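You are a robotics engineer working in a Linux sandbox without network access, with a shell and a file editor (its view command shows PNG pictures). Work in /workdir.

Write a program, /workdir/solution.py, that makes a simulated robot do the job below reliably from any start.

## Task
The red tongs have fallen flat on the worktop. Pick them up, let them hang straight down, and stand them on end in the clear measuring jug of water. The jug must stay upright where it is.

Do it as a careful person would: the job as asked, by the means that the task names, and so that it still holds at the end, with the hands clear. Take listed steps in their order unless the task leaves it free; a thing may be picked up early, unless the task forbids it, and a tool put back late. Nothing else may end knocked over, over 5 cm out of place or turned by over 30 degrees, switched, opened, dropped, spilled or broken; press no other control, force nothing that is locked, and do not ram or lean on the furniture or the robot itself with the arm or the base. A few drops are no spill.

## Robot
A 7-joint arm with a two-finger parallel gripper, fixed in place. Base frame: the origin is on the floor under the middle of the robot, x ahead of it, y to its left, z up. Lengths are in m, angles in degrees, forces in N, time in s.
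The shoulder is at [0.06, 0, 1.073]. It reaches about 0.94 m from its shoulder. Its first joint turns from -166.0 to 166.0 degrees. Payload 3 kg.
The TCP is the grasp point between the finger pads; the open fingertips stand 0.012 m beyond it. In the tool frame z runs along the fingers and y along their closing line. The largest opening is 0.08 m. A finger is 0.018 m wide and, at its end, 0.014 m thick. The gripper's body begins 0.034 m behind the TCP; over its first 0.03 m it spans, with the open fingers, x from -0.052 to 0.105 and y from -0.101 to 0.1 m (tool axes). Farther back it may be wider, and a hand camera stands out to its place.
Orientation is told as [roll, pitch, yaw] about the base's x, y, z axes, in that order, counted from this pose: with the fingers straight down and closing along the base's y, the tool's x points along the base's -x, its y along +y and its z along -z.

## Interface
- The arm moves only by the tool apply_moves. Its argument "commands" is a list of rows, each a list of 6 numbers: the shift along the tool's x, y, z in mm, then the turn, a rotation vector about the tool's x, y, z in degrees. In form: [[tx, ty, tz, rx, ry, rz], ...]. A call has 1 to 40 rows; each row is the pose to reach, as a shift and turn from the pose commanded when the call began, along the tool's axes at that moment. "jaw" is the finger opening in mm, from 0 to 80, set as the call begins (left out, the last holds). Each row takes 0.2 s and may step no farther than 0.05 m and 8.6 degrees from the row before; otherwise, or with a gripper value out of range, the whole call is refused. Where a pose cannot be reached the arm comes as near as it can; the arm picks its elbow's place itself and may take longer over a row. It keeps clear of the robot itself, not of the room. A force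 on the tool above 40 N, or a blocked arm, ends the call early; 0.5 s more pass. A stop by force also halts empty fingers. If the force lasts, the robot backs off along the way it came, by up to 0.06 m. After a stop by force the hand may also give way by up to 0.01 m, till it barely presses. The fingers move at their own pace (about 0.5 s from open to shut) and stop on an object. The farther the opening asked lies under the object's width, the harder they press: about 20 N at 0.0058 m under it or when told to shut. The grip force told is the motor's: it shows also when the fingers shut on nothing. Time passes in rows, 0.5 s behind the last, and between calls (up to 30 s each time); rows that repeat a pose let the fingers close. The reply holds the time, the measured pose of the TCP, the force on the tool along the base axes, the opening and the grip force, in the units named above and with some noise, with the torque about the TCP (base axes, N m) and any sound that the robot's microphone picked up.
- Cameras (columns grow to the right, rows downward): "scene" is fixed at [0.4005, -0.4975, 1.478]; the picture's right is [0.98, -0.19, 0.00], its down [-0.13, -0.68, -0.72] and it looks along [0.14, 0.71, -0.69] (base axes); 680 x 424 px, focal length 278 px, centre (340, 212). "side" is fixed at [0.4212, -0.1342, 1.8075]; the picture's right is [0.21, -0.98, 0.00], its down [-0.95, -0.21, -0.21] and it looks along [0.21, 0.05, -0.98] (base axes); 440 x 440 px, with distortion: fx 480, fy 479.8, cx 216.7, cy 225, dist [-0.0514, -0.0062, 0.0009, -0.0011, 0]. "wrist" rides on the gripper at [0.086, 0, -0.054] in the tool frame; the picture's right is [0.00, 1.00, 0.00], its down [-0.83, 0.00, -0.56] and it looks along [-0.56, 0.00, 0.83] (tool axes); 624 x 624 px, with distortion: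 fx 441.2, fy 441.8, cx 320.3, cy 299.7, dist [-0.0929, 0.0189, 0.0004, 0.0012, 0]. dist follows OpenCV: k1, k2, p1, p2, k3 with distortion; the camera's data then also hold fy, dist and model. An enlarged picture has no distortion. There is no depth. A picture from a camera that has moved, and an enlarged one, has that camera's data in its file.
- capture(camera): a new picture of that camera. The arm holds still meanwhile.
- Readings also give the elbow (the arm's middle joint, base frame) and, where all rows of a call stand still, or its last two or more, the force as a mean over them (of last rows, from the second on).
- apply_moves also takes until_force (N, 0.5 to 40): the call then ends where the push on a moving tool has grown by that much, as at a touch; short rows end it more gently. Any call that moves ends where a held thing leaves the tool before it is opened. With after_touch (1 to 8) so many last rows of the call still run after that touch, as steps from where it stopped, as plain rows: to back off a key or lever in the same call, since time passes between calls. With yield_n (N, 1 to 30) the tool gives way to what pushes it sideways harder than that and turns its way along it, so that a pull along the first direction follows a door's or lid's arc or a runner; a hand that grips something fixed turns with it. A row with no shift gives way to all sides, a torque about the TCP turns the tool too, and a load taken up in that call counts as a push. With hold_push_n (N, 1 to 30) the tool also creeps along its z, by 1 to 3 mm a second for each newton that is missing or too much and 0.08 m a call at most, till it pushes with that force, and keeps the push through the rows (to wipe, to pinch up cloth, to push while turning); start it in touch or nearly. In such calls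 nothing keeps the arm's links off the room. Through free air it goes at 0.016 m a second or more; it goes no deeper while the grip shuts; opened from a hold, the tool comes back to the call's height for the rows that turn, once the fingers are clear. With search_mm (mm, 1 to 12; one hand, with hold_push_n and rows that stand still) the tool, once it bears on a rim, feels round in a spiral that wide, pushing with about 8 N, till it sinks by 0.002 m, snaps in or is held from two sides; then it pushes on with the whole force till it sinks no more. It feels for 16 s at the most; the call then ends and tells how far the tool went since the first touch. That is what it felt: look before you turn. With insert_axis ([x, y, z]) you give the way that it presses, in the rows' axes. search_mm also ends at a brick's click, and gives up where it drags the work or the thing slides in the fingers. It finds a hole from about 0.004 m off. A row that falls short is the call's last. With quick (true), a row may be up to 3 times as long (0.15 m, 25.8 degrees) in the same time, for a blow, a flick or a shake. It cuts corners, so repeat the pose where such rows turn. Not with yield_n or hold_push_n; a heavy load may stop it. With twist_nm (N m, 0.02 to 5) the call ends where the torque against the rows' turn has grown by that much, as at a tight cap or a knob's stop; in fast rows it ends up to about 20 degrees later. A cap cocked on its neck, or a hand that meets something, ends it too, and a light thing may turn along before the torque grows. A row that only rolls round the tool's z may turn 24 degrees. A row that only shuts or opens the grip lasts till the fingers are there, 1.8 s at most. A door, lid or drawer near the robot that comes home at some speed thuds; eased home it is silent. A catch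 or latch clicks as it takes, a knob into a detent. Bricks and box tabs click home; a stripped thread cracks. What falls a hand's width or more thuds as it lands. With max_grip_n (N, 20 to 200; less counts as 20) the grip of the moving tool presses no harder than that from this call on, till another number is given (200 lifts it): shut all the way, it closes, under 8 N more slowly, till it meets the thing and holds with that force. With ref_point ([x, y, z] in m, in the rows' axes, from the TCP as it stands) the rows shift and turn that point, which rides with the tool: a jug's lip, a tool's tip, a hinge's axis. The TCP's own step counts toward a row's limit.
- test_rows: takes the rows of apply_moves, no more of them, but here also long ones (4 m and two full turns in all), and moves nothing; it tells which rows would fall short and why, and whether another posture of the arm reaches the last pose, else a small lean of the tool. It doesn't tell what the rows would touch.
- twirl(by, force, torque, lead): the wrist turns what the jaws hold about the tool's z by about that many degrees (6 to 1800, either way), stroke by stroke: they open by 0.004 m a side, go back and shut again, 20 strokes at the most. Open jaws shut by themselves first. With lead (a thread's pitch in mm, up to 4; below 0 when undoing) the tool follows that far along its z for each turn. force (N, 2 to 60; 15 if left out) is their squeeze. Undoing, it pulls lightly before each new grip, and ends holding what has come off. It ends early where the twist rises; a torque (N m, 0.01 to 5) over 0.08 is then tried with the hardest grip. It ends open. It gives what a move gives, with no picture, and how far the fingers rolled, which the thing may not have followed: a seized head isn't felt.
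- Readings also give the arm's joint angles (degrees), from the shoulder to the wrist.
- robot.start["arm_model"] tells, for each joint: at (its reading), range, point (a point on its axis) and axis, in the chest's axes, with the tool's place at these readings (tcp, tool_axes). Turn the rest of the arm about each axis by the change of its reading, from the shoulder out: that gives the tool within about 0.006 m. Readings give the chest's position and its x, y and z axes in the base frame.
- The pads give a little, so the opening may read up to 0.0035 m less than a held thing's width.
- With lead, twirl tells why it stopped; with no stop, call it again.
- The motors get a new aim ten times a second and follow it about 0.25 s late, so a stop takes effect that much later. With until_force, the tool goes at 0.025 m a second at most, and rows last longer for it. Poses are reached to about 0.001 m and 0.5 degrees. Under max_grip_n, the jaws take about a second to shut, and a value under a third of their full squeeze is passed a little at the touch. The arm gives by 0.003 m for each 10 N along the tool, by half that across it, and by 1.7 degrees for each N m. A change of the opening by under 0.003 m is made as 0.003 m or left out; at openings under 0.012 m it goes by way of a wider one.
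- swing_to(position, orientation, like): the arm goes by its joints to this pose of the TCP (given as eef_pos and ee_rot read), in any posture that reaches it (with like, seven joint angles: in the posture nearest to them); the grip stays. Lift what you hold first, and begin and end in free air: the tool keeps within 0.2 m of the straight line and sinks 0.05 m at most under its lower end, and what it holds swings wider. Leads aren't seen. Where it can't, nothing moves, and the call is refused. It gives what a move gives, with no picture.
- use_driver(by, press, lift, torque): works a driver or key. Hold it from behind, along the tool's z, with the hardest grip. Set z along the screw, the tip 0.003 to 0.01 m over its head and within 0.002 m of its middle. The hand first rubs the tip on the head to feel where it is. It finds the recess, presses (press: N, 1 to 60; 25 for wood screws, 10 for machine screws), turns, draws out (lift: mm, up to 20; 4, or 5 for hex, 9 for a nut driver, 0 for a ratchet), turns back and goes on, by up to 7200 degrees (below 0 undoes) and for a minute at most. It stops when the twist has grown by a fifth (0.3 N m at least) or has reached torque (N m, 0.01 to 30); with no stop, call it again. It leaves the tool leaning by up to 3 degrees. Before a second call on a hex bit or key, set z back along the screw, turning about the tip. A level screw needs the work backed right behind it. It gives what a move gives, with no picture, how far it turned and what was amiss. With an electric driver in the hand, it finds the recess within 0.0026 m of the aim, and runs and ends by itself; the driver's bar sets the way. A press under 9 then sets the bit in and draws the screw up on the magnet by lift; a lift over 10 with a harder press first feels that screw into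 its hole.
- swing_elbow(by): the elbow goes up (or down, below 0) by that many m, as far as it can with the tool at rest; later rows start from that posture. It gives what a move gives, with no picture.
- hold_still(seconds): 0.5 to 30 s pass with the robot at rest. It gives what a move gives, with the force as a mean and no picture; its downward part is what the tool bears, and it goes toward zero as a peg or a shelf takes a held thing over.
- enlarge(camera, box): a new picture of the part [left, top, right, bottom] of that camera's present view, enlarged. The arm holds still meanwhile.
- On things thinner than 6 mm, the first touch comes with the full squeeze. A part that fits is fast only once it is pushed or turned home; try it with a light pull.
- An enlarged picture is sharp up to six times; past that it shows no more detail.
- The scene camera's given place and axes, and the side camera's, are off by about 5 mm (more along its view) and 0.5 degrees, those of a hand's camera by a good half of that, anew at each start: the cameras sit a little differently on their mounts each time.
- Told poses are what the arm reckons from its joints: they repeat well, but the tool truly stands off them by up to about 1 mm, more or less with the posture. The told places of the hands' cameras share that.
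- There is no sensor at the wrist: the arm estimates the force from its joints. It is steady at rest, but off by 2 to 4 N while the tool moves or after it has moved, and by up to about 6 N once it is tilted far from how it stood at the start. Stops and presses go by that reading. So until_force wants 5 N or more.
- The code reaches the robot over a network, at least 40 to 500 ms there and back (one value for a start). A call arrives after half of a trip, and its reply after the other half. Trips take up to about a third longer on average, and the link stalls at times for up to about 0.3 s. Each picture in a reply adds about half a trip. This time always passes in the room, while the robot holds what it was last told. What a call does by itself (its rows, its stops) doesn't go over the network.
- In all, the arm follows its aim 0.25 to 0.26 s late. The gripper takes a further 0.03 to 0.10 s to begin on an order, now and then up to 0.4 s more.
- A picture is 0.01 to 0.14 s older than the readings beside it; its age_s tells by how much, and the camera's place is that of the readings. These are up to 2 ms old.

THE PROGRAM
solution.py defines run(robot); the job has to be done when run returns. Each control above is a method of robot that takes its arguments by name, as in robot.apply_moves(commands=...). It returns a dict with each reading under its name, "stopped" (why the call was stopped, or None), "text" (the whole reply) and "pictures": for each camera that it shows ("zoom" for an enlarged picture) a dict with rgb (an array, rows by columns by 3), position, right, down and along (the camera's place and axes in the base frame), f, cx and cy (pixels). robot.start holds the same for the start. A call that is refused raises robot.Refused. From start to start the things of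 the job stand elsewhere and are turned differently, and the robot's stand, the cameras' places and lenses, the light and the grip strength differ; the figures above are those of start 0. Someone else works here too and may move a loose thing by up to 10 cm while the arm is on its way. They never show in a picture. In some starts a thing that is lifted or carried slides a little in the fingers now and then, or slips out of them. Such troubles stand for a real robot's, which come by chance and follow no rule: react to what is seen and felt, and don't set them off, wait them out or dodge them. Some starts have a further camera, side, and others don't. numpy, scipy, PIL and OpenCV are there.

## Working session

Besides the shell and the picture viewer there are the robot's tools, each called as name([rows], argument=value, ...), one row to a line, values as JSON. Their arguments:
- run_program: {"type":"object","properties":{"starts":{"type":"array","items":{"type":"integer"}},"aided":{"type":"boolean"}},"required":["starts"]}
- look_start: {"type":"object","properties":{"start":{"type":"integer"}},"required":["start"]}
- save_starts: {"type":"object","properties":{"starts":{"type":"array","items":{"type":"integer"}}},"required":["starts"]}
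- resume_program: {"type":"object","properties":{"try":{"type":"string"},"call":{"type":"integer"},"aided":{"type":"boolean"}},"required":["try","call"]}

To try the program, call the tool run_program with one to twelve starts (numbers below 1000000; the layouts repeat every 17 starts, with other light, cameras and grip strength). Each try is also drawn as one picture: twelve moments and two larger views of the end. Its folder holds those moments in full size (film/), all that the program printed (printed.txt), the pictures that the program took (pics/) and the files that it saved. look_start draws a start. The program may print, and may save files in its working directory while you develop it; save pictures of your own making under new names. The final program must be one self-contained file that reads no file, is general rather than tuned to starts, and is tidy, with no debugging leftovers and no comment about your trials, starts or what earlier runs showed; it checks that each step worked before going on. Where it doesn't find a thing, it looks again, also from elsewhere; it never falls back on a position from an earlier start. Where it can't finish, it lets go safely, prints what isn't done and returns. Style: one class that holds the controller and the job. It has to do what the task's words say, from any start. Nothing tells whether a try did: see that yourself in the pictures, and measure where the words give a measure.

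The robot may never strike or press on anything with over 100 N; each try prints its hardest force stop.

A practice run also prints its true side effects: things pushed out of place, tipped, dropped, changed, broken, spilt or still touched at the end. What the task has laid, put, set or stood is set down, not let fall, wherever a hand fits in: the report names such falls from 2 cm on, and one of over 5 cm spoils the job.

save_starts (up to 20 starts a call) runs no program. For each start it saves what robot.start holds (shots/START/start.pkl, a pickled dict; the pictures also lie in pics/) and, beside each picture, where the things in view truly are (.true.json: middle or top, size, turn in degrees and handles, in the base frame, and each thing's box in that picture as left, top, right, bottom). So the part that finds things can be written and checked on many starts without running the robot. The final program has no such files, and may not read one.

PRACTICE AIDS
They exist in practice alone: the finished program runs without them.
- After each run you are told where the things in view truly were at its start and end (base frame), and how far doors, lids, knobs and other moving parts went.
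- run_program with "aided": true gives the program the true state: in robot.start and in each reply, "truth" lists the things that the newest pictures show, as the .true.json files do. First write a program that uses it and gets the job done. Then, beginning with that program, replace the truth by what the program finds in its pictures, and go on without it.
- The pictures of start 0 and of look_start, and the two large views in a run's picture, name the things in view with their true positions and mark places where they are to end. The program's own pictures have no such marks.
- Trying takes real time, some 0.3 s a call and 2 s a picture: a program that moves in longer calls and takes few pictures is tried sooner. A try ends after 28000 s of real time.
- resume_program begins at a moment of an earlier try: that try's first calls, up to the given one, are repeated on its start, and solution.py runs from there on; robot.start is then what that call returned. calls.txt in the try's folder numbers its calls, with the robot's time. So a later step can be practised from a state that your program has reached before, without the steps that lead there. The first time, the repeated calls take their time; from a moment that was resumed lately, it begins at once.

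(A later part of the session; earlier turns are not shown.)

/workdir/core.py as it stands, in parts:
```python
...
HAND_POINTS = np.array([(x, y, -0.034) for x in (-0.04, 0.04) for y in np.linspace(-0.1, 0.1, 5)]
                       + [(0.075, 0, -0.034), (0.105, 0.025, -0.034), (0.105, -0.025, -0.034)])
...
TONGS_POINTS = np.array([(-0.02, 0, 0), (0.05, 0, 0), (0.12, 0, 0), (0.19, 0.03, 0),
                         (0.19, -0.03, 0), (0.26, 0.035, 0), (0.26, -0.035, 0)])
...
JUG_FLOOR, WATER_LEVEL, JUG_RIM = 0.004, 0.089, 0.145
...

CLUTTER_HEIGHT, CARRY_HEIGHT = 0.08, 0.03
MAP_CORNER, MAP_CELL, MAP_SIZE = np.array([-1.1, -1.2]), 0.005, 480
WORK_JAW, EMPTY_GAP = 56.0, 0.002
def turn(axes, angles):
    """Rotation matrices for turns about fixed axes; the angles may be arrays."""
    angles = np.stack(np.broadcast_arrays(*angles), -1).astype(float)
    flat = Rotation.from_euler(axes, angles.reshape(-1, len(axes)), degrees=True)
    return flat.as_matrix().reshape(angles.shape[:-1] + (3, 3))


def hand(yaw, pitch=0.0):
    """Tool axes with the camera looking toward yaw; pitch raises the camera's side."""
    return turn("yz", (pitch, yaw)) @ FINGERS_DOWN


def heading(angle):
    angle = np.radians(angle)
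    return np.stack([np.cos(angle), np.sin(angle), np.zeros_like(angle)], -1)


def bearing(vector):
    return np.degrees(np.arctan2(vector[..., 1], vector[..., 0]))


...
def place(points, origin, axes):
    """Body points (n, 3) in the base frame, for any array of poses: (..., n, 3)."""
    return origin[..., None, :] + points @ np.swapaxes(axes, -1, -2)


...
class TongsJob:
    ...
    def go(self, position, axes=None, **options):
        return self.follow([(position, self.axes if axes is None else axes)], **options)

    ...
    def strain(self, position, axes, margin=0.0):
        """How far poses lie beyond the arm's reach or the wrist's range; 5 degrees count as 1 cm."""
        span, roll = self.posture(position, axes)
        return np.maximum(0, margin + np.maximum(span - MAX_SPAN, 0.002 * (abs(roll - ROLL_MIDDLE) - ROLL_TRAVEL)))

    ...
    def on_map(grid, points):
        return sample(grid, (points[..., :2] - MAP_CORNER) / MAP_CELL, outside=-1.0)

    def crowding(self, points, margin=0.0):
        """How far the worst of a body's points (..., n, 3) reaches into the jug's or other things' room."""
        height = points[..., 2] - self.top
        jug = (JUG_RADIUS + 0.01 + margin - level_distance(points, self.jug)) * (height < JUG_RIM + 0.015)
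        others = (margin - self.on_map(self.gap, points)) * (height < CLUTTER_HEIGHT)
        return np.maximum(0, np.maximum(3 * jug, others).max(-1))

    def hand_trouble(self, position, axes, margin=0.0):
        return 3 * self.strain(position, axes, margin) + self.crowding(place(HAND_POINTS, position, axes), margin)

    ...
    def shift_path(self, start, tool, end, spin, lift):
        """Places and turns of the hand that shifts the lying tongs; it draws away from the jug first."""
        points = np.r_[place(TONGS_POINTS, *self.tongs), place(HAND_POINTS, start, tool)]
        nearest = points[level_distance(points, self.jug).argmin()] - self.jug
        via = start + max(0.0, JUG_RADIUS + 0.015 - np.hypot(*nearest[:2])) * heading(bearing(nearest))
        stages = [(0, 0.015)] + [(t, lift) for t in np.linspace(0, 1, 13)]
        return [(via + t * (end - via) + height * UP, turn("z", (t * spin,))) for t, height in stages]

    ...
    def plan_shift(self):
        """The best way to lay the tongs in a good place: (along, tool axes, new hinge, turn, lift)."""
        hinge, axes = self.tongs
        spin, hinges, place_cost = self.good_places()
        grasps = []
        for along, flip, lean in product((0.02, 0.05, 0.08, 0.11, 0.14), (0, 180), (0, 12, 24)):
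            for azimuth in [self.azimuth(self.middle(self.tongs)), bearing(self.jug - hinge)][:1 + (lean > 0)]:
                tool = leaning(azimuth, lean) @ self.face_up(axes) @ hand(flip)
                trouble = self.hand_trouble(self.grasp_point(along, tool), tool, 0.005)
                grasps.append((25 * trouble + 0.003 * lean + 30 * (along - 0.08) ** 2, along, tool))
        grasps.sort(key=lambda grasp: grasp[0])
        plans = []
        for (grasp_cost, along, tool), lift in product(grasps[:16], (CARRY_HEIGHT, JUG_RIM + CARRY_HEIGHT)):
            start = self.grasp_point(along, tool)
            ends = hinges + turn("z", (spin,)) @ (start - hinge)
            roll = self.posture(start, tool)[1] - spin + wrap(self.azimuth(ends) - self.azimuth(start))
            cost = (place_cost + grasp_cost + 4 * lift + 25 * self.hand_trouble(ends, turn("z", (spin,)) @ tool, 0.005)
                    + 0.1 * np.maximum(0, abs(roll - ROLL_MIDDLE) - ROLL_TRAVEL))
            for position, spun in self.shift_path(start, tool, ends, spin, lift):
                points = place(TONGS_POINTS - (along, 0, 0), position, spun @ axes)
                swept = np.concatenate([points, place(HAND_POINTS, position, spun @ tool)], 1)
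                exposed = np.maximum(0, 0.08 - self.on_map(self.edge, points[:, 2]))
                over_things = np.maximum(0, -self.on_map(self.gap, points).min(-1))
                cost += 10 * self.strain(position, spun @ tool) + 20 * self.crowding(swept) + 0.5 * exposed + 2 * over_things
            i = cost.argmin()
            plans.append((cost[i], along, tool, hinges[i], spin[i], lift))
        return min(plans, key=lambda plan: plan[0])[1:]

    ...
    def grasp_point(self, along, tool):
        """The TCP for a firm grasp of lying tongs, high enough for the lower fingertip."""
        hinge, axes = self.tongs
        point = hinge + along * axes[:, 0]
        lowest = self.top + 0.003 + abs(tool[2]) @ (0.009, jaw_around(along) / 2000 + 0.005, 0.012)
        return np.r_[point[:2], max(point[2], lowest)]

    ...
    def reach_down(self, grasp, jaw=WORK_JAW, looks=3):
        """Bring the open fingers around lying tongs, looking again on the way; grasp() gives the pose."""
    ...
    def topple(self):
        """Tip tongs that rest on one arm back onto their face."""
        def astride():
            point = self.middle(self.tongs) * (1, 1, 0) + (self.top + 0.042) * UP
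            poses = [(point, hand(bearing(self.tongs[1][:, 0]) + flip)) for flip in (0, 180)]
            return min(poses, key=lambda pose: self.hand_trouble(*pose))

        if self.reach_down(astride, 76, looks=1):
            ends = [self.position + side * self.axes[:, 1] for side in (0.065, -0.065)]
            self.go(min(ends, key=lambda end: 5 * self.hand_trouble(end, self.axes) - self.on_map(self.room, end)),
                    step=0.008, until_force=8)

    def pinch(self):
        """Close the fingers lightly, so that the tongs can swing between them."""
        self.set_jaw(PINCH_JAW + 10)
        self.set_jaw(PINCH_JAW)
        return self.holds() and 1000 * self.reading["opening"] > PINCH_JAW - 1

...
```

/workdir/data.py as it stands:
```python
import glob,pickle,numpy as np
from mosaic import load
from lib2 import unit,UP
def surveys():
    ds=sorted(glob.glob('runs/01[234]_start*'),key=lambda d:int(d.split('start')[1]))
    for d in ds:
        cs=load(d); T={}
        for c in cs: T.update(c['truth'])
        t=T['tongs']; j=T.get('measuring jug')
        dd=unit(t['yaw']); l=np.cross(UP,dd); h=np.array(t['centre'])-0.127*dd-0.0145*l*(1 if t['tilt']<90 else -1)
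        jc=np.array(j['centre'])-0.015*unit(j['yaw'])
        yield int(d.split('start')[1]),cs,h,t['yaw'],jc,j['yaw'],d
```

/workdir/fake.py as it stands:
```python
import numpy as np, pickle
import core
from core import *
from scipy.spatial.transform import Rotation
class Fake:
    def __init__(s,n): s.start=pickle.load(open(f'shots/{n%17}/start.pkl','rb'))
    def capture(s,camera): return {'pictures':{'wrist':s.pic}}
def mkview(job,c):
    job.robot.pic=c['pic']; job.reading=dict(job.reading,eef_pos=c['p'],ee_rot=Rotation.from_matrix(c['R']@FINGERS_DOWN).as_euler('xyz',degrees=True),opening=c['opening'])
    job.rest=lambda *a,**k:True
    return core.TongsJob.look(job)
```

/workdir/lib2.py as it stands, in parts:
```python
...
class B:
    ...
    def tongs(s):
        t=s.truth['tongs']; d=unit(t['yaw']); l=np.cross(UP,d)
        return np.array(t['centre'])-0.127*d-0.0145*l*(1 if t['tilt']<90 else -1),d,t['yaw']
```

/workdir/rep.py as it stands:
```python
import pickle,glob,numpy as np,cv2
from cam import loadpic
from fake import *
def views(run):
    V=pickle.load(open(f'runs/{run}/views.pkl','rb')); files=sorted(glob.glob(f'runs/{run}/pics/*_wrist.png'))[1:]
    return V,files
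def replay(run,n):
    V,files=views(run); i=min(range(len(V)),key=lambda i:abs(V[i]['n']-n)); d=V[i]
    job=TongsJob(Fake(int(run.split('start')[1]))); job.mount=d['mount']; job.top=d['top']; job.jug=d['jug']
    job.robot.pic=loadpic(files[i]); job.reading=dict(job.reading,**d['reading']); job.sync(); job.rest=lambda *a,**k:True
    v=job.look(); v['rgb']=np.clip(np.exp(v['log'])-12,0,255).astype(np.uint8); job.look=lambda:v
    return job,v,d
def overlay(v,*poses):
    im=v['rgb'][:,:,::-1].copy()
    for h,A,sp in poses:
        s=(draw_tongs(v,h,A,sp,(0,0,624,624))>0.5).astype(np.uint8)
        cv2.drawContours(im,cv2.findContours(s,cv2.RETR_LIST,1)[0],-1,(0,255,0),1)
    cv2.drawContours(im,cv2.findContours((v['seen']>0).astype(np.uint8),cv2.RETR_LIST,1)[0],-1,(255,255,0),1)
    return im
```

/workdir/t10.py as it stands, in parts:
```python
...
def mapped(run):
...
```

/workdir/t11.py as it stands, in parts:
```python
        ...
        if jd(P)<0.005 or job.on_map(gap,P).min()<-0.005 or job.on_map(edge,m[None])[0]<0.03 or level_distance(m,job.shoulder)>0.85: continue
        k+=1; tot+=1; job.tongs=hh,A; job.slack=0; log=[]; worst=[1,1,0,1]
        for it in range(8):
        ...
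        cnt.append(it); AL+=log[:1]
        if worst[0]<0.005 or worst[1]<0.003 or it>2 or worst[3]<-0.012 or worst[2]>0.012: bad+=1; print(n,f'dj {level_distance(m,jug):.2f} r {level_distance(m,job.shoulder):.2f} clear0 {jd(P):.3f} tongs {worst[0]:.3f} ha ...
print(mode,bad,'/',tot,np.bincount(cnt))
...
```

View /workdir/v/e.png

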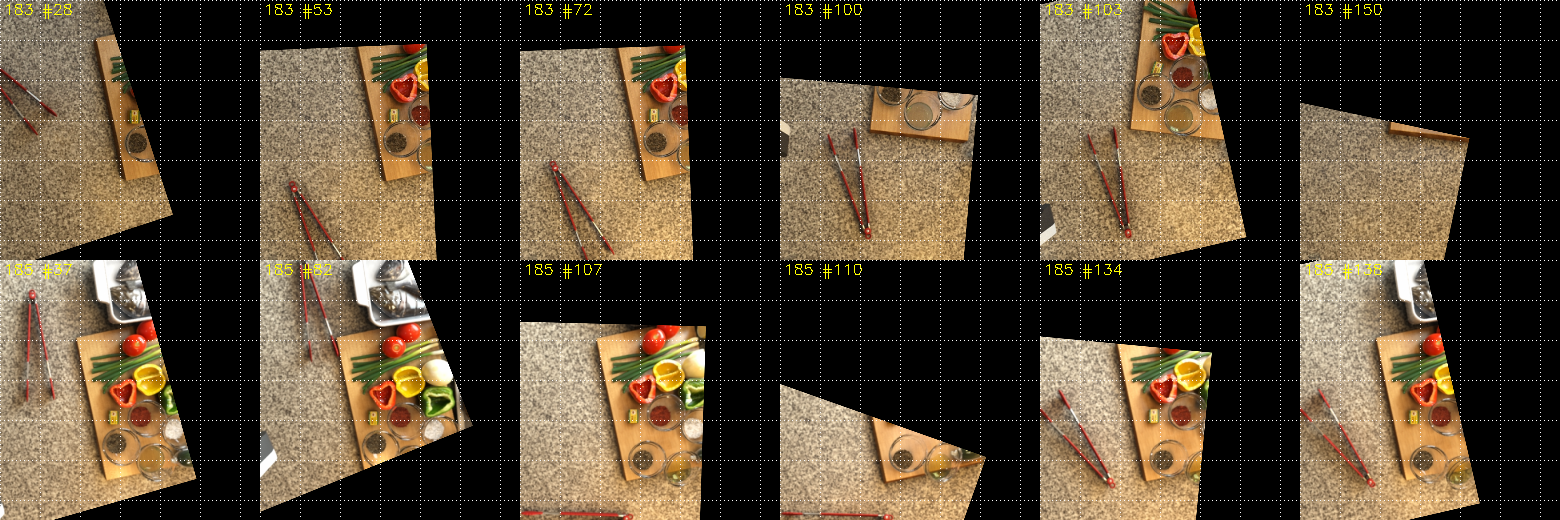

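View /workdir/v/b.png

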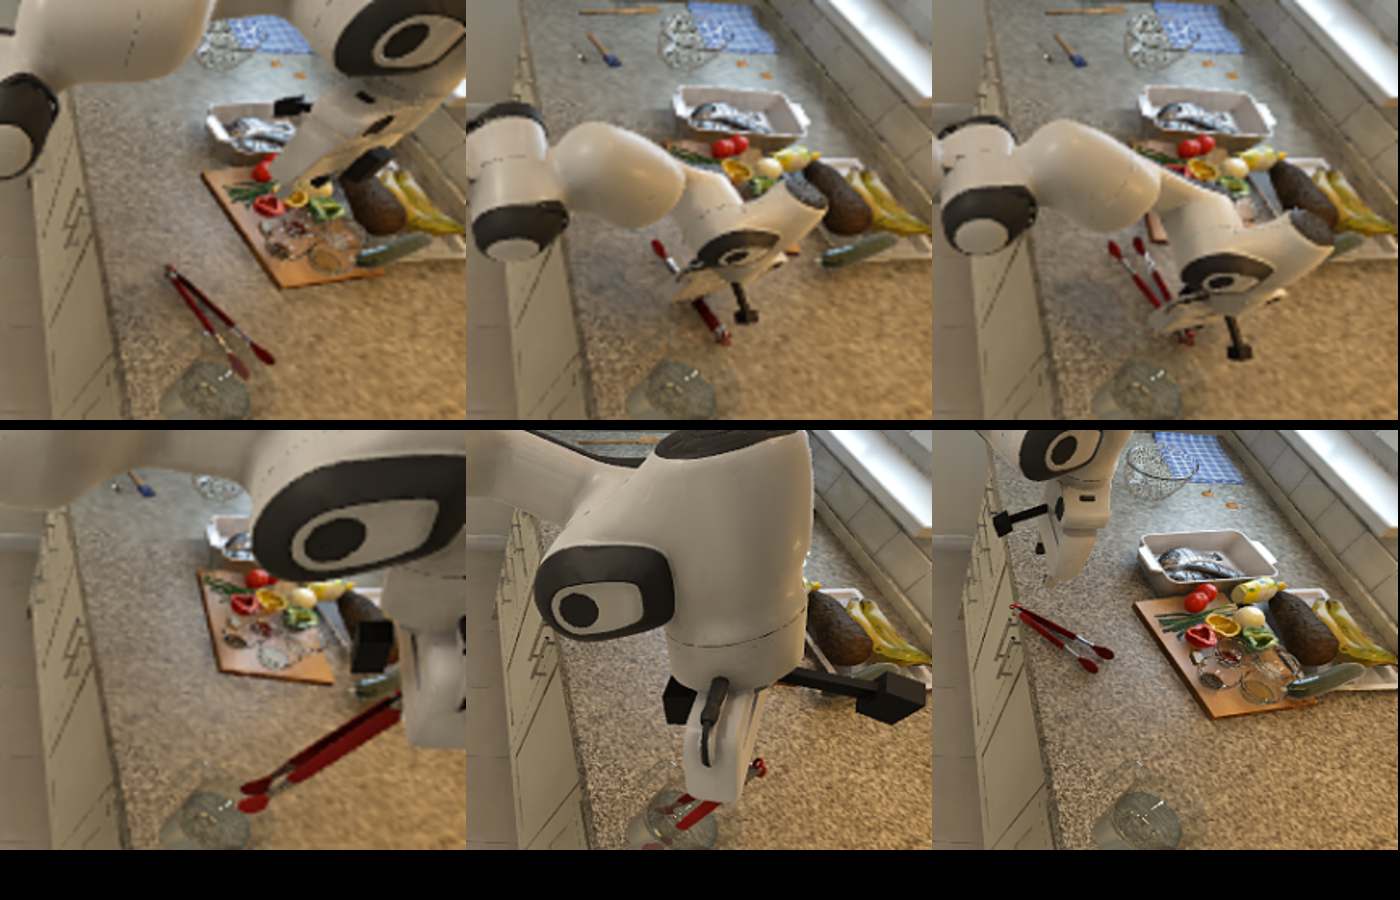

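```bash
cd /workdir; cat > t13.py <<'E'
from t10 import *
ims=[]
for run,jug,h,yaw,force in (('034_start183',(0.656,-0.229),(0.6869,0.0777),-63.1,None),('034_start185',(0.64,-0.2725),(0.7053,0.5051),-77.7,((0.866,-0.148),-112,0.05))):
    job=mapped(run); job.jug=np.r_[jug,job.top]; job.tongs=np.r_[h,0.915],turn('z',(yaw,))
    along,tool,nh,spin,lift=job.plan_shift(); print(along,nh,spin,lift)
    if force: nh=np.r_[force[0],0.915]; spin=force[1]; along=force[2]; lift=.03
    hinge,axes=job.tongs
    im=np.dstack([(job.room>0)*120+(job.gap>0)*60]*3).astype(np.uint8); im=cv2.resize(im,None,fx=4,fy=4,interpolation=0)
    px=lambda p:tuple(np.int32((p[:2]-MAP_CORNER)/MAP_CELL*4))
    s=job.grasp_point(along,tool); e=nh+turn('z',(spin,))@(s-hinge)
    for p,R in job.shift_path(s,tool,e,spin,lift):
        P=place(TONGS_POINTS-(along,0,0),p,R@axes); H=place(HAND_POINTS,p,R@tool)
        print(job.crowding(P[None]).round(3),job.crowding(H[None]).round(3),job.on_map(job.gap,P).min().round(3),P[:,2].min().round(3),H[:,2].min().round(3),end=' | ')
        for k in(5,6): cv2.line(im,px(P[0]),px(P[k]),(0,0,255),1)
        for q in H: cv2.circle(im,px(q),1,(255,0,255),-1)
    cv2.circle(im,px(job.jug),48,(255,100,0),2)
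    for y in np.arange(-.3,.7,.1):
        for x in np.arange(.5,1.2,.1): cv2.circle(im,px(np.array([x,y])),1,(0,255,0),-1)
    cv2.circle(im,px(np.array([.9,0])),3,(0,255,0),-1)
    ims.append(im[680:1480,1240:1900][::-1])
cv2.imwrite('v/b.png',np.hstack(ims))
E
python t13.py
```

```text
0.08 [ 0.77560859 -0.04844658  0.91458248] 160.0 0.03
[0.] [0.] 0.065 0.93 0.964 | [0.] [0.] 0.065 0.945 0.979 | [0.] [0.] 0.109 0.945 0.979 | [0.] [0.] 0.137 0.945 0.979 | [0.] [0.] 0.097 0.945 0.979 | [0.] [0.] 0.054 0.945 0.979 | [0.] [0.] 0.022 0.945 0.979 | [0.] [0.] 0.022 0.945 0.979 | [0.] [0.] 0.016 0.945 0.979 | [0.] [0.] 0.016 0.945 0.979 | [0.] [0.] 0.035 0.945 0.979 | [0.] [0.] 0.066 0.945 0.979 | [0.] [0.] 0.093 0.945 0.979 | [0.] [0.] 0.126 0.945 0.979 | 0.11 [0.69639839 0.27682936 0.91433889] -170.0 0.03
[0.] [0.] 0.03 0.93 0.964 | [0.] [0.] 0.03 0.945 0.979 | [0.] [0.] 0.06 0.945 0.979 | [0.] [0.01] 0.085 0.945 0.979 | [0.] [0.007] 0.081 0.945 0.979 | [0.] [0.03] 0.044 0.945 0.979 | [0.] [0.027] 0.029 0.945 0.979 | [0.] [0.015] 0.015 0.945 0.979 | [0.] [0.005] 0.015 0.945 0.979 | [0.] [0.] 0.016 0.945 0.979 | [0.] [0.] 0.005 0.945 0.979 | [0.] [0.] 0.016 0.945 0.979 | [0.] [0.] 0.049 0.945 0.979 | [0.] [0.] 0.067 0.945 0.979 | 
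```

View /workdir/v/b.png

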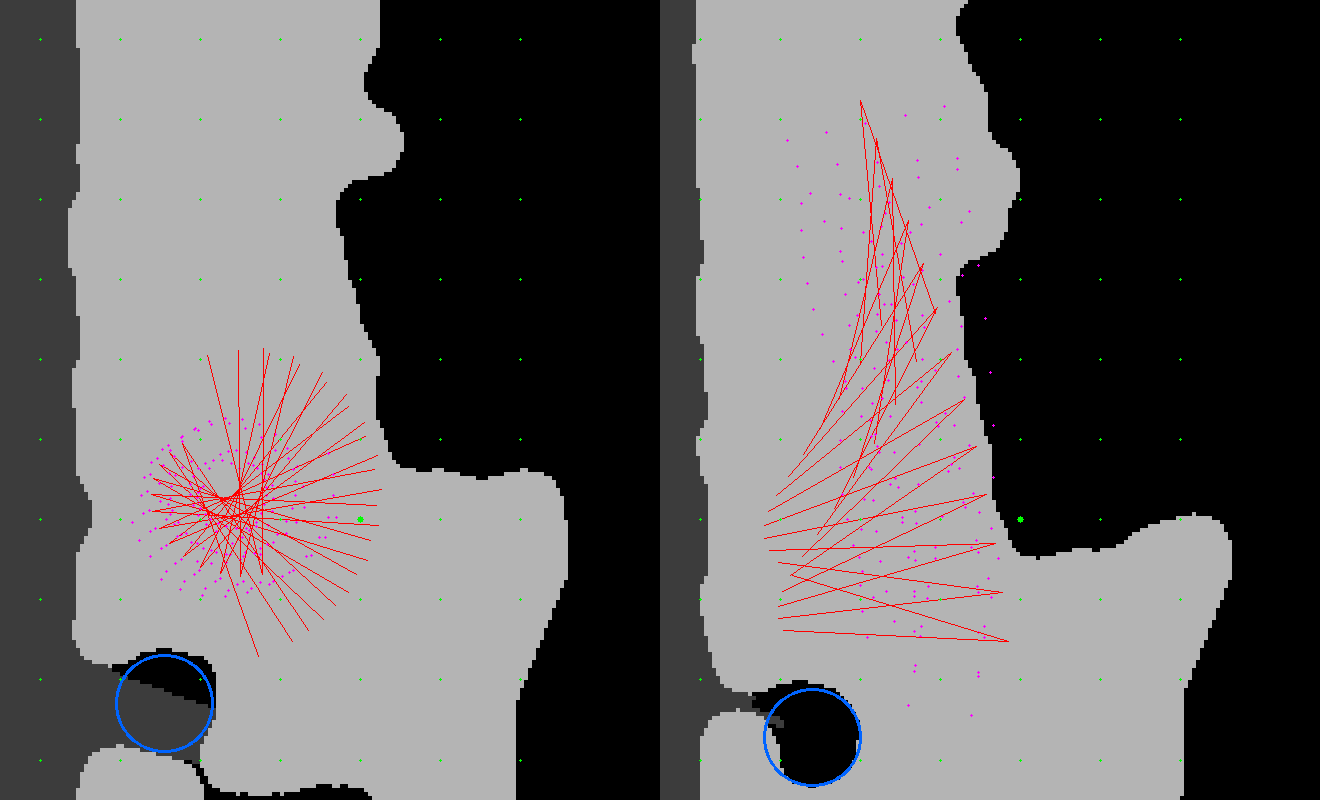

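```bash
cd /workdir; python - <<'E'
s=open('core.py').read()
def rep(a,b):
    global s
    assert s.count(a)==1,(s.count(a),a)
    s=s.replace(a,b)
a=s.index('                points = place(TONGS_POINTS - (along, 0, 0), position, spun @ axes)'); b=s.index('            i = cost.argmin()')
s=s[:a]+'''                points = place(TONGS_POINTS - (along, 0, 0), position, spun @ axes)
                exposed = np.maximum(0, 0.08 - self.on_map(self.edge, points[:, 2]))
                grazing = np.maximum(0, SWEEP_MARGIN - self.on_map(self.gap, points).min(-1))
                cost += (20 * self.crowding(np.concatenate([points, place(HAND_POINTS, position, spun @ tool)], 1), 0.01)
                         + 10 * self.strain(position, spun @ tool) + 0.5 * exposed + (20 if lift < CLUTTER_HEIGHT else 1.5) * grazing)
'''+s[b:]
rep('''CLUTTER_HEIGHT, CARRY_HEIGHT = 0.08, 0.03
''','''CLUTTER_HEIGHT, CARRY_HEIGHT, SWEEP_MARGIN = 0.08, 0.03, 0.04
''')
rep('product(grasps[:16], (CARRY_HEIGHT, JUG_RIM + CARRY_HEIGHT))','product(grasps[:16], (0.04, JUG_RIM + 0.04))')
a=s.index('        def astride():'); b=s.index('    def pinch')
s=s[:a]+'''        def astride():
            hinge, axes = self.tongs
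            poses = [(np.r_[(hinge + along * axes[:, 0])[:2], self.top + 0.015 + 0.22 * along], hand(bearing(axes[:, 0]) + skew))
                     for skew in (0, 180, 35, -35, 145, -145) for along in (0.12, 0.22, 0.02)]
            return min(poses, key=lambda pose: self.hand_trouble(*pose))

        if self.reach_down(astride, 76, looks=1):
            ends = [self.position + 0.065 * heading(bearing(self.tongs[1][:, 0]) + side) for side in (90, -90)]
            self.go(min(ends, key=lambda end: 5 * self.hand_trouble(end, self.axes) - self.on_map(self.room, end)),
                    step=0.008, until_force=8)

'''+s[b:]
open('core.py','w').write(s)
t=open('t11.py').read()
t=t.replace("worst[3]<-0.012","worst[3]<min(0.03,g0-0.004)").replace("k+=1; tot+=1;","k+=1; tot+=1; g0=job.on_map(gap,P).min();").replace("gap {worst[3]:.3f}","gap {worst[3]:.3f}/{g0:.3f}")
open('t11.py','w').write(t)
E
(python t11.py 0 near 8 > /tmp/a.txt 2>&1 & python t11.py 1 drop 6 > /tmp/b.txt 2>&1; wait); cat /tmp/a.txt /tmp/b.txt
```

```text
8 dj 0.59 r 0.79 clear0 0.453 tongs 0.352 hand 0.365 strain 0.000 gap 0.028/0.035 [(0.05, -100, 0.04, 24)]
near 1 / 136 [  4 132]
[[(0.05, 10), (0.08, 107), (0.11, 14), (0.14, 1)], [(0.04, 123), (0.185, 9)], [(0, 108), (12, 12), (24, 12)]]
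0 dj 0.16 r 0.77 clear0 0.078 tongs 0.110 hand -0.004 strain 0.000 gap 1.000/0.014 [(0.02, -80, 0.185, 24)]
4 dj 0.11 r 0.74 clear0 0.016 tongs 0.037 hand -0.017 strain 0.000 gap 1.000/0.005 [(0.14, 80, 0.185, 24)]
7 dj 0.12 r 0.85 clear0 0.040 tongs 0.053 hand -0.008 strain 0.000 gap 1.000/0.022 [(0.02, 120, 0.185, 12)]
9 dj 0.16 r 0.83 clear0 0.074 tongs 0.141 hand -0.009 strain 0.000 gap 1.000/0.053 [(0.11, -40, 0.185, 24)]
9 dj 0.16 r 0.67 clear0 0.054 tongs 0.103 hand -0.010 strain 0.000 gap 0.119/0.038 [(0.08, 10, 0.185, 24), (0.08, -60, 0.04, 0)]
10 dj 0.11 r 0.73 clear0 0.014 tongs 0.038 hand -0.025 strain 0.000 gap 1.000/0.015 [(0.14, 120, 0.185, 12)]
10 dj 0.12 r 0.78 clear0 0.037 tongs 0.070 hand -0.018 strain 0.000 gap 1.000/0.018 [(0.14, -140, 0.185, 0)]
12 dj 0.11 r 0.76 clear0 0.028 tongs 0.106 hand -0.039 strain 0.000 gap 0.088/0.010 [(0.14, -30, 0.04, 12)]
13 dj 0.19 r 0.71 clear0 0.100 tongs 0.092 hand 0.043 strain 0.000 gap 0.027/0.091 [(0.05, 150, 0.04, 24)]
15 dj 0.13 r 0.74 clear0 0.006 tongs 0.038 hand -0.013 strain 0.000 gap 1.000/0.046 [(0.02, 0, 0.185, 24)]
drop 10 / 102 [ 0 98  4]
[[(0.02, 24), (0.05, 10), (0.08, 32), (0.11, 16), (0.14, 20)], [(0.04, 55), (0.185, 47)], [(0, 36), (12, 15), (24, 51)]]
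```

```bash
cd /workdir; ls; wc -l core.py debug.py; cat core.py | sed -n 1,420p
```

```text
body.py
cam.py
core.py
core_v1.py
core_v2.py
data.py
debug.py
drop.py
fake.py
lib.py
lib2.py
m.py
maps.pkl
mont.py
mosaic.py
per.py
pics
rep.py
runs
shots
sm.py
solution.py
start0
t1.py
t10.py
t11.py
t12.py
t13.py
t2.py
t3.py
t4.py
t5.py
t6.py
t6b.py
t7.py
t8.py
t9.py
t_cal.py
v
 1004 core.py
   74 debug.py
 1078 total
"""Pick up the red tongs, let them hang straight down and stand them in the jug.

The tongs are pinched lightly by the hinge and raised on their tips, so that they
swing down between the fingers. Everything is found with the wrist camera.

The tongs' frame has its origin in the hinge, x toward the tips, y across the
arms and z along the hinge pin. Lengths are in m, angles in degrees.
"""
from itertools import product

import cv2
import numpy as np
from scipy.ndimage import map_coordinates
from scipy.optimize import minimize
from scipy.spatial.transform import Rotation

UP = np.array([0.0, 0.0, 1.0])
FINGERS_DOWN = np.diag([-1.0, 1.0, -1.0])

# The arm: wrist to TCP, the last joint's offset, shoulder to wrist at most.
HAND_LENGTH, WRIST_OFFSET, MAX_SPAN = 0.207, 0.088, 0.70
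ROLL_MIDDLE, ROLL_TRAVEL = -45.0, 156.0
# The lowest points of the hand's body and camera, in the tool frame.
HAND_POINTS = np.array([(x, y, -0.034) for x in (-0.04, 0.04) for y in np.linspace(-0.1, 0.1, 5)]
                       + [(0.075, 0, -0.034), (0.105, 0.025, -0.034), (0.105, -0.025, -0.034)])
# The outline of an open fingertip as the wrist camera sees it, in the tool frame.
FINGERTIP = 0.001 * np.array([
    (9.3, 49.1, 8.9), (9.3, 38.6, 8.8), (7.7, 37.9, 7.8), (6.0, 38.4, 6.6), (3.6, 37.7, 7.4),
    (0.4, 37.4, 6.4), (-1.4, 37.3, 4.0), (-1.9, 37.5, 1.2), (-2.6, 39.2, -0.4), (-5.2, 38.7, -1.0),
    (-6.3, 39.2, -6.6), (-6.5, 47.4, -6.7), (8.9, 47.9, -5.9), (10.0, 48.7, -6.4)])

# The tongs: hinge to tips, half their thickness, each arm's angle when free and when shut.
LENGTH, HALF_THICK, OPEN, SHUT = 0.26, 0.015, 6.2, 1.0
TONGS_POINTS = np.array([(-0.02, 0, 0), (0.05, 0, 0), (0.12, 0, 0), (0.19, 0.03, 0),
                         (0.19, -0.03, 0), (0.26, 0.035, 0), (0.26, -0.035, 0)])
# Their red parts: sections of an arm (x, half width, half height), and turned parts (radius, z).
SLEEVE = ((0.0229, 0.0019, 0.0071), (0.1594, 0.0019, 0.0071))
PADDLE = ((0.2084, 0.0013, 0.0057), (0.221, 0.0013, 0.0107), (0.2365, 0.0013, 0.0126),
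          (0.252, 0.001, 0.0088), (0.2595, 0.0007, 0.0025))
RING = ((0.0038, 0), (0.0049, 0.002), (0.0073, 0.002), (0.0084, 0), (0.0073, -0.002), (0.0049, -0.002))
CAP = ((0.008, 0.0094), (0.008, 0.014), (0.0059, 0.0152))
# Their steel hinge, which hides some of the red.
BARREL, RIVET = ((0.0072, -0.0094), (0.0072, 0.0094)), ((0.0036, 0.0152),)
# The pinch: its place along the tongs, its height, the jaws' gap (mm), how far they swing.
PINCH_AT, PINCH_HEIGHT, PINCH_JAW, SWING = 0.0185, 0.025, 17.7, 60.0

# The jug: heights over the worktop, and radii (the last one takes in the handle).
JUG_FLOOR, WATER_LEVEL, JUG_RIM = 0.004, 0.089, 0.145
WATER_RADIUS, RIM_RADIUS, JUG_RADIUS = 0.054, 0.057, 0.115
# The tongs are let go leaning this much, with their tips this far off the jug's middle.
FINAL_LEAN, FINAL_OFFSET = 1.0, 0.012

CLUTTER_HEIGHT, CARRY_HEIGHT, SWEEP_MARGIN = 0.08, 0.03, 0.04
MAP_CORNER, MAP_CELL, MAP_SIZE = np.array([-1.1, -1.2]), 0.005, 480
WORK_JAW, EMPTY_GAP = 56.0, 0.002


def turn(axes, angles):
    """Rotation matrices for turns about fixed axes; the angles may be arrays."""
    angles = np.stack(np.broadcast_arrays(*angles), -1).astype(float)
    flat = Rotation.from_euler(axes, angles.reshape(-1, len(axes)), degrees=True)
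    return flat.as_matrix().reshape(angles.shape[:-1] + (3, 3))


def hand(yaw, pitch=0.0):
    """Tool axes with the camera looking toward yaw; pitch raises the camera's side."""
    return turn("yz", (pitch, yaw)) @ FINGERS_DOWN


def heading(angle):
    angle = np.radians(angle)
    return np.stack([np.cos(angle), np.sin(angle), np.zeros_like(angle)], -1)


def bearing(vector):
    return np.degrees(np.arctan2(vector[..., 1], vector[..., 0]))


def wrap(angle):
    return (angle + 180) % 360 - 180


def leaning(azimuth, angle):
    """The turn that leans an upright thing at this azimuth toward the robot."""
    return Rotation.from_rotvec(angle * np.cross(heading(azimuth), UP), degrees=True).as_matrix()


def level_distance(a, b):
    return np.linalg.norm((a - b)[..., :2], axis=-1)


def angle_between(axes_a, axes_b):
    return np.degrees(Rotation.from_matrix(axes_a.T @ axes_b).magnitude())


def place(points, origin, axes):
    """Body points (n, 3) in the base frame, for any array of poses: (..., n, 3)."""
    return origin[..., None, :] + points @ np.swapaxes(axes, -1, -2)


def disc(radius):
    return cv2.getStructuringElement(cv2.MORPH_ELLIPSE, (2 * radius + 1, 2 * radius + 1))


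def blur(image, sigma):
    return cv2.GaussianBlur(image, (0, 0), sigma)


def project(view, points):
    q = (points - view["eye"]) @ view["lens"].T
    return q[..., :2] / np.maximum(q[..., 2:], 0.01)


def sample(image, uv, order=0, outside=0.0):
    rows_and_columns = [uv[..., 1].ravel(), uv[..., 0].ravel()]
    return map_coordinates(image, rows_and_columns, order=order, cval=outside).reshape(uv.shape[:-1])


def remounted(view, shift, twist):
    """The view with its camera shifted, and turned about the TCP (both in tool axes)."""
    position, axes = view["tool"]
    spin = Rotation.from_rotvec(axes @ twist, degrees=True).as_matrix()
    return dict(view, eye=position + spin @ (view["eye"] - position) + axes @ shift, lens=view["lens"] @ spin.T)


def from_above(view, image, height, corner, cell, size):
    """The image laid on a level plane; its columns run along x, its rows along y."""
    plane = np.c_[[cell, 0, 0], [0, cell, 0], np.r_[corner[:2], height] - view["eye"]]
    return cv2.warpPerspective(image, view["lens"] @ plane, (size, size),
                               flags=cv2.INTER_LINEAR | cv2.WARP_INVERSE_MAP)


def arm_offset(along, spread):
    """How far an arm of the tongs stands off their middle line."""
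    return 0.0064 + along * np.tan(np.radians(spread))


def on_arms(stations):
    """Points on both arms of the free tongs."""
    return np.array([(x, side * arm_offset(x, OPEN), 0) for x in stations for side in (1, -1)])


def jaw_around(along):
    """The jaws' gap (mm) that clears the free tongs at a place along them."""
    return float(np.clip(2000 * arm_offset(along, OPEN) + 32, WORK_JAW, 78))


def place_in_hand(position, tool, swing, along, off=0.0):
    """The pose of tongs that are gripped at along and off from their hinge, and swung down by swing."""
    axes = tool @ FINGERS_DOWN @ turn("y", (swing,))
    return position - axes @ (along, 0, off), axes


def draw_tongs(view, hinge, axes, spread, box):
    """The red parts of the tongs as the view would show them inside the box."""
    left, top, width, height = box
    canvas = np.zeros((3 * height, 3 * width), np.uint8)

    def fill(points, shade=255):
        uv = np.clip(project(view, place(points, hinge, axes)) - (left, top), -2000, 2000)
        cv2.fillConvexPoly(canvas, cv2.convexHull(np.int32(np.round((3 * uv + 1) * 16))), shade, cv2.LINE_8, 4)

    def turned_part(profile):
        return np.concatenate([radius * circle + z * facing for radius, z in profile])

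    circle = heading(np.arange(0.0, 360, 22.5))
    facing = UP * np.sign((view["eye"] - hinge) @ axes[:, 2])
    fill(turned_part(CAP) * (1, 1, -1))
    for side in (1, -1):
        for sections in (SLEEVE, PADDLE):
            fill(np.array([(x, side * arm_offset(x, spread) + i * y, j * z)
                           for x, y, z in sections for i in (1, -1) for j in (1, -1)]))
    fill(turned_part(BARREL), 0)
    tube = np.array([[(-0.0131, 0, z) + radius * spoke for radius, z in RING] for spoke in circle])
    for piece in np.concatenate([tube, np.roll(tube, 1, 0)], 1):
        fill(piece)
    fill(turned_part(CAP))
    fill(turned_part(RIVET), 0)
    return cv2.resize(canvas, (width, height), interpolation=cv2.INTER_AREA) / np.float32(255)


def probe_tongs(views, hinges, axes):
    """A quick score, about 0 to 1, for many poses of the free tongs at once."""
    red = place(on_arms([-0.01, 0.025, 0.05, 0.075, 0.1, 0.125, 0.153, 0.214, 0.235, 0.254]), hinges, axes)
    plain = place(on_arms([-0.04, 0.173, 0.195, 0.275]), hinges, axes)
    return np.mean([sample(v["strips"], project(v, red), outside=0.3).mean(-1)
                    - 0.5 * sample(v["red"], project(v, plain)).mean(-1) for v in views], 0)


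def fit_tongs(views, hinge, axes, spread, freedom):
    """Refine a pose of the tongs; returns hinge, axes, spread and how well it matches (0 to 1).

    freedom: the likely error of the shift along and the turn about each axis, and of spread.
    """
    patches = []
    for view in views:
        drawn = draw_tongs(view, hinge, axes, spread, (0, 0) + view["red"].shape[::-1])
        weight = cv2.dilate(np.float32(drawn > 0), np.ones((61, 61))) * view["seen"]
        left, top, width, height = box = cv2.boundingRect(np.uint8(weight > 0))
        if (drawn * weight).sum() > 200:
            part = np.s_[top:top + height, left:left + width]
            patches.append((view, box, weight[part], view["red"][part] * weight[part]))
    if not patches:
        return hinge, axes, spread, 0.0

    def pose(x):
        return hinge + axes @ x[:3], axes @ Rotation.from_rotvec(x[3:6], degrees=True).as_matrix()

    def drawing(x, sigma):
        return np.concatenate([blur(draw_tongs(view, *pose(x), spread + x[6], box) * weight, sigma).ravel()
                               for view, box, weight, _ in patches])

    free = np.flatnonzero(freedom)
    prior = np.diag(4 / np.array(freedom)[free] ** 2)
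    steps = np.diag([0.0007, 0.0007, 0.0007, 2.0, 0.3, 0.3, 0.15])[free]
    x = np.zeros(7)
    for sigma in (9, 7, 5, 3, 2, 1, 1):
        shown = np.concatenate([blur(red, sigma).ravel() for *_, red in patches])
        slopes = np.array([(drawing(x + s, sigma) - drawing(x - s, sigma)) / (2 * s.sum()) for s in steps], float)
        x[free] -= np.linalg.solve(slopes @ slopes.T + prior, slopes @ (drawing(x, sigma) - shown) + prior @ x[free])
    drawn = drawing(x, 1)
    return *pose(x), spread + x[6], float(drawn @ shown / np.sqrt((drawn @ drawn) * (shown @ shown) + 1))


class TongsJob:
    """The controller and the job."""

    def __init__(self, robot):
        self.robot = robot
        self.reading = robot.start
        self.sync()
        self.shoulder = np.add(robot.start["chest position"], robot.start["arm_model"]["point"][0])
        self.mount = []               # corrections of the wrist camera's told pose
        self.top = None               # the worktop's height
        self.edge = self.gap = None   # maps: distance to the worktop's edge, and to things on it
        self.room = None              # and to the nearer of the two
        self.jug = None               # the middle of the jug's foot
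        self.tongs = None             # hinge and axes, as last seen
        self.grip = None              # the same in the tool frame, while they hang in the fingers
        self.way = []                 # the hand's poses while it raised and turned them
        self.slack = 0.0              # what their place may lack; it grows as they are shifted

    # ------------------------------------------------------------------ moving

    def sync(self):
        self.position = np.array(self.reading["eef_pos"], float)
        self.axes = turn("xyz", self.reading["ee_rot"]) @ FINGERS_DOWN

    def follow(self, poses, step=0.04, **options):
        """Move the TCP through poses on straight lines. False if it was stopped or fell short."""
        rows, (position, axes) = [], (self.position, self.axes)
        for goal, goal_axes in poses:
            twist = Rotation.from_matrix(axes.T @ goal_axes).as_rotvec(degrees=True)
            count = int(np.ceil(max(np.linalg.norm(goal - position) / step, np.linalg.norm(twist) / 7.5, 1)))
            rows += [(position + (goal - position) * t, axes @ Rotation.from_rotvec(twist * t, degrees=True).as_matrix())
                     for t in np.arange(1, count + 1) / count]
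            position, axes = goal, goal_axes
        for batch in np.array_split(np.arange(len(rows)), -(-len(rows) // 22)):
            commands = [np.r_[1000 * self.axes.T @ (rows[i][0] - self.position),
                              Rotation.from_matrix(self.axes.T @ rows[i][1]).as_rotvec(degrees=True)].tolist()
                        for i in batch]
            self.reading = self.robot.apply_moves(commands=commands, **options)
            self.position, self.axes = rows[batch[-1]]
            arrived = np.linalg.norm(self.position - self.reading["eef_pos"]) < 0.008 and not self.reading["stopped"]
            if self.reading["stopped"] or "out of reach" in self.reading["text"]:
                self.sync()
            if not arrived:
                return False
        return True

    def go(self, position, axes=None, **options):
        return self.follow([(position, self.axes if axes is None else axes)], **options)

    def rest(self, rows=2, **options):
        return self.follow([(self.position, self.axes)] * rows, **options)

    def set_jaw(self, millimetres):
        self.rest(4, jaw=float(millimetres))

    def holds(self):
        return EMPTY_GAP < self.reading["opening"] < 0.04 and self.reading["grip_force"] > 2

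    def azimuth(self, point):
        return bearing(point - self.shoulder)

    def posture(self, position, axes):
        """The distance from shoulder to wrist and the last joint's angle, for poses of the TCP."""
        x, y, z = np.moveaxis(np.einsum("...ji,...j->...i", axes, self.shoulder - position), -1, 0)
        roll = wrap(-np.degrees(np.arctan2(y, x)) - ROLL_MIDDLE) + ROLL_MIDDLE
        return np.hypot(np.hypot(x, y) - WRIST_OFFSET, z + HAND_LENGTH), roll

    def strain(self, position, axes, margin=0.0):
        """How far poses lie beyond the arm's reach or the wrist's range; 5 degrees count as 1 cm."""
        span, roll = self.posture(position, axes)
        return np.maximum(0, margin + np.maximum(span - MAX_SPAN, 0.002 * (abs(roll - ROLL_MIDDLE) - ROLL_TRAVEL)))

    def drawn_in(self, position, axes):
        """The pose, moved level toward the shoulder until it is in reach."""
        inward = -0.004 * heading(self.azimuth(position))
        while self.posture(position, axes)[0] > MAX_SPAN + 0.004 and level_distance(position, self.shoulder) > 0.4:
            position = position + inward
        return position, axes

    def vertical(self, position, axes, start, end):
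        """Poses over position from one height to another, kept in reach."""
        heights = np.linspace(start, end, int(abs(end - start) / 0.035) + 2)
        return [self.drawn_in(np.r_[position[:2], z], axes) for z in heights]

    def rise(self, height):
        if self.position[2] < height - 0.005:
            self.follow(self.vertical(self.position, self.axes, self.position[2], height)[1:])

    def travel(self, position, axes):
        """Take the empty hand to a pose high over the worktop."""
        self.rise(position[2])
        sweep = self.azimuth(position) - self.azimuth(self.position)
        if abs(sweep) > 50:
            self.follow([(self.shoulder + spun @ (self.position - self.shoulder), spun @ self.axes)
                         for spun in turn("z", (np.linspace(0, sweep, 12)[1:],))])
        position, axes = self.drawn_in(position, axes)
        joints = self.reading["joint angles"]
        roll = float(self.posture(position, axes)[1])
        if abs(roll - joints[6]) < 25 and abs(joints[2]) < 15 and level_distance(position, self.position) < 0.3:
            return self.go(position, axes)
        orientation = Rotation.from_matrix(axes @ FINGERS_DOWN).as_euler("xyz", degrees=True)
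        try:
            self.reading = self.robot.swing_to(position=position.tolist(), orientation=orientation.tolist(),
                                               like=[float(self.azimuth(position)), 10, 0, 90, 0, 60, roll])
        except self.robot.Refused:
            return self.go(position, axes)
        self.sync()
        return self.go(position, axes)

    def back_off(self):
        """Draw the fingers straight back; they open first unless they are shut on nothing."""
        self.grip = None
        if EMPTY_GAP < self.reading["opening"] < (WORK_JAW - 3) / 1000:
            self.set_jaw(WORK_JAW)
        self.go(*self.drawn_in(self.position - 0.07 * self.axes[:, 2], self.axes), step=0.02)

    # ------------------------------------------------------------------ seeing

    def look(self):
        """A picture from the wrist camera, free of distortion, with its colour maps."""
        self.rest(1)
        picture = self.robot.capture(camera="wrist")["pictures"]["wrist"]
        height, width = picture["rgb"].shape[:2]
        lens = np.array([[picture["f"], 0, picture["cx"]],
                         [0, picture.get("fy", picture["f"]), picture["cy"]], [0, 0, 1]])
        wider = lens @ np.diag([0.95, 0.95, 1])
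        x, y = cv2.initUndistortRectifyMap(lens, np.array(picture.get("dist", np.zeros(5)), float),
                                           None, wider, (width, height), cv2.CV_32FC1)
        rgb = cv2.remap(np.ascontiguousarray(picture["rgb"]), x, y, cv2.INTER_CUBIC, borderMode=cv2.BORDER_REPLICATE)
        position, axes = np.array(self.reading["eef_pos"]), turn("xyz", self.reading["ee_rot"]) @ FINGERS_DOWN
        view = {"eye": np.array(picture["position"]), "tool": (position, axes),
                "lens": wider @ np.array([picture["right"], picture["down"], picture["along"]]),
                "log": np.log(blur(np.float32(rgb), 0.6) + 12)}
        for correction in self.mount:
            view = remounted(view, *correction)
        frame = np.float32((x > 0) & (x < width - 1) & (y > 0) & (y < height - 1))
        seen = frame.copy()
        inner = self.reading["opening"] / 2
        finger = [(-0.0035, 0.015, 0.013), (-0.0035, 0.019, -0.007), (0.004, 0.035, -0.035)]
        for side in (1, -1):
            for piece in (finger[:2], finger[1:]):
                corners = np.array([(x, side * (inner + y), z) for *ys, z in piece for y in ys for x in (-0.011, 0.011)])
                outline = np.int32(np.clip(project(view, place(corners, position, axes)), -3000, 3000))
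                cv2.fillConvexPoly(seen, cv2.convexHull(outline), 0)
        r, g, b = np.moveaxis(view["log"], -1, 0)
        red = r - g - 0.5 * abs(g - b)
        red = np.clip((red - np.median(red) - 0.08) / 0.7, 0, 1)
        strips = blur(cv2.dilate(cv2.morphologyEx(red, cv2.MORPH_TOPHAT, np.ones((41, 41))), disc(3)), 2)
        grey = (r + g + b) / 3
        view.update(frame=frame, seen=seen, red=red, strips=np.where(seen > 0, strips, 0.3), grey=grey, teal=blur(g - r, 1),
                    grain=(blur(grey, 1) - blur(grey, 3)) * seen)
        view["speckle"] = cv2.medianBlur(np.uint8(np.minimum(2000 * abs(view["grain"]), 255)), 17) / np.float32(2000)
        return view

    def look_down(self, azimuth, radius):
        """Look straight down on the worktop from well above it."""
        position = self.shoulder + np.clip(radius - 0.08, 0.45, 0.76) * heading(azimuth) + 0.215 * UP
        self.travel(position, hand(azimuth + 180, 34))
        return self.look()

    def look_around(self, point):
        """Two views of a place, from either side."""
        if self.reading["opening"] <= EMPTY_GAP:
            self.set_jaw(WORK_JAW)
        sides = (9, -9) if self.azimuth(self.position) > self.azimuth(point) else (-9, 9)
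        return [self.look_down(self.azimuth(point) + side, level_distance(point, self.shoulder)) for side in sides]

    def correct_mount(self, views, shift, twist):
        self.mount.append((shift, twist))
        views[:] = [remounted(view, shift, twist) for view in views]

    def calibrate(self, views):
        """Correct the camera's place by where the open fingertips show in its pictures."""
        view, (position, axes) = views[-1], views[-1]["tool"]
        grey = np.median([v["grey"] for v in views], 0)
        sides = (np.roll(FINGERTIP, -1, 0) - FINGERTIP) / 6
        starts = np.concatenate([FINGERTIP + i * sides for i in range(6)])
        ends = starts + np.tile(sides, (6, 1))
        mirror = np.array([1, -1, 1])
        starts, ends = (place(p, position, axes) for p in (np.r_[starts, ends * mirror], np.r_[ends, starts * mirror]))
        along = project(view, ends) - project(view, starts)
        lengths = np.linalg.norm(along, axis=1)
        inward = along[:, ::-1] * (1, -1) / lengths[:, None]

        def contrast(errors, image, reach):
            uv = project(view, (starts + ends) / 2 - (errors @ axes.T)[..., None, :])
            steps = sample(image, uv - reach * inward, 1) - sample(image, uv + reach * inward, 1)
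            return np.clip(steps, -0.6, 0.6) @ lengths / lengths.sum()

        errors = np.mgrid[-12:13, -12:13, -12:13].reshape(3, -1).T / 1000
        scores = contrast(errors, blur(grey, 2), 3)
        if scores.max() < 0.4:
            return
        rough, sharp = errors[scores.argmax()], blur(grey, 1.2)
        error = minimize(lambda e: -contrast(e, sharp, 0.5), rough, method="Nelder-Mead",
                         options={"initial_simplex": rough + 0.0005 * np.eye(4, 3), "xatol": 2e-5}).x
```

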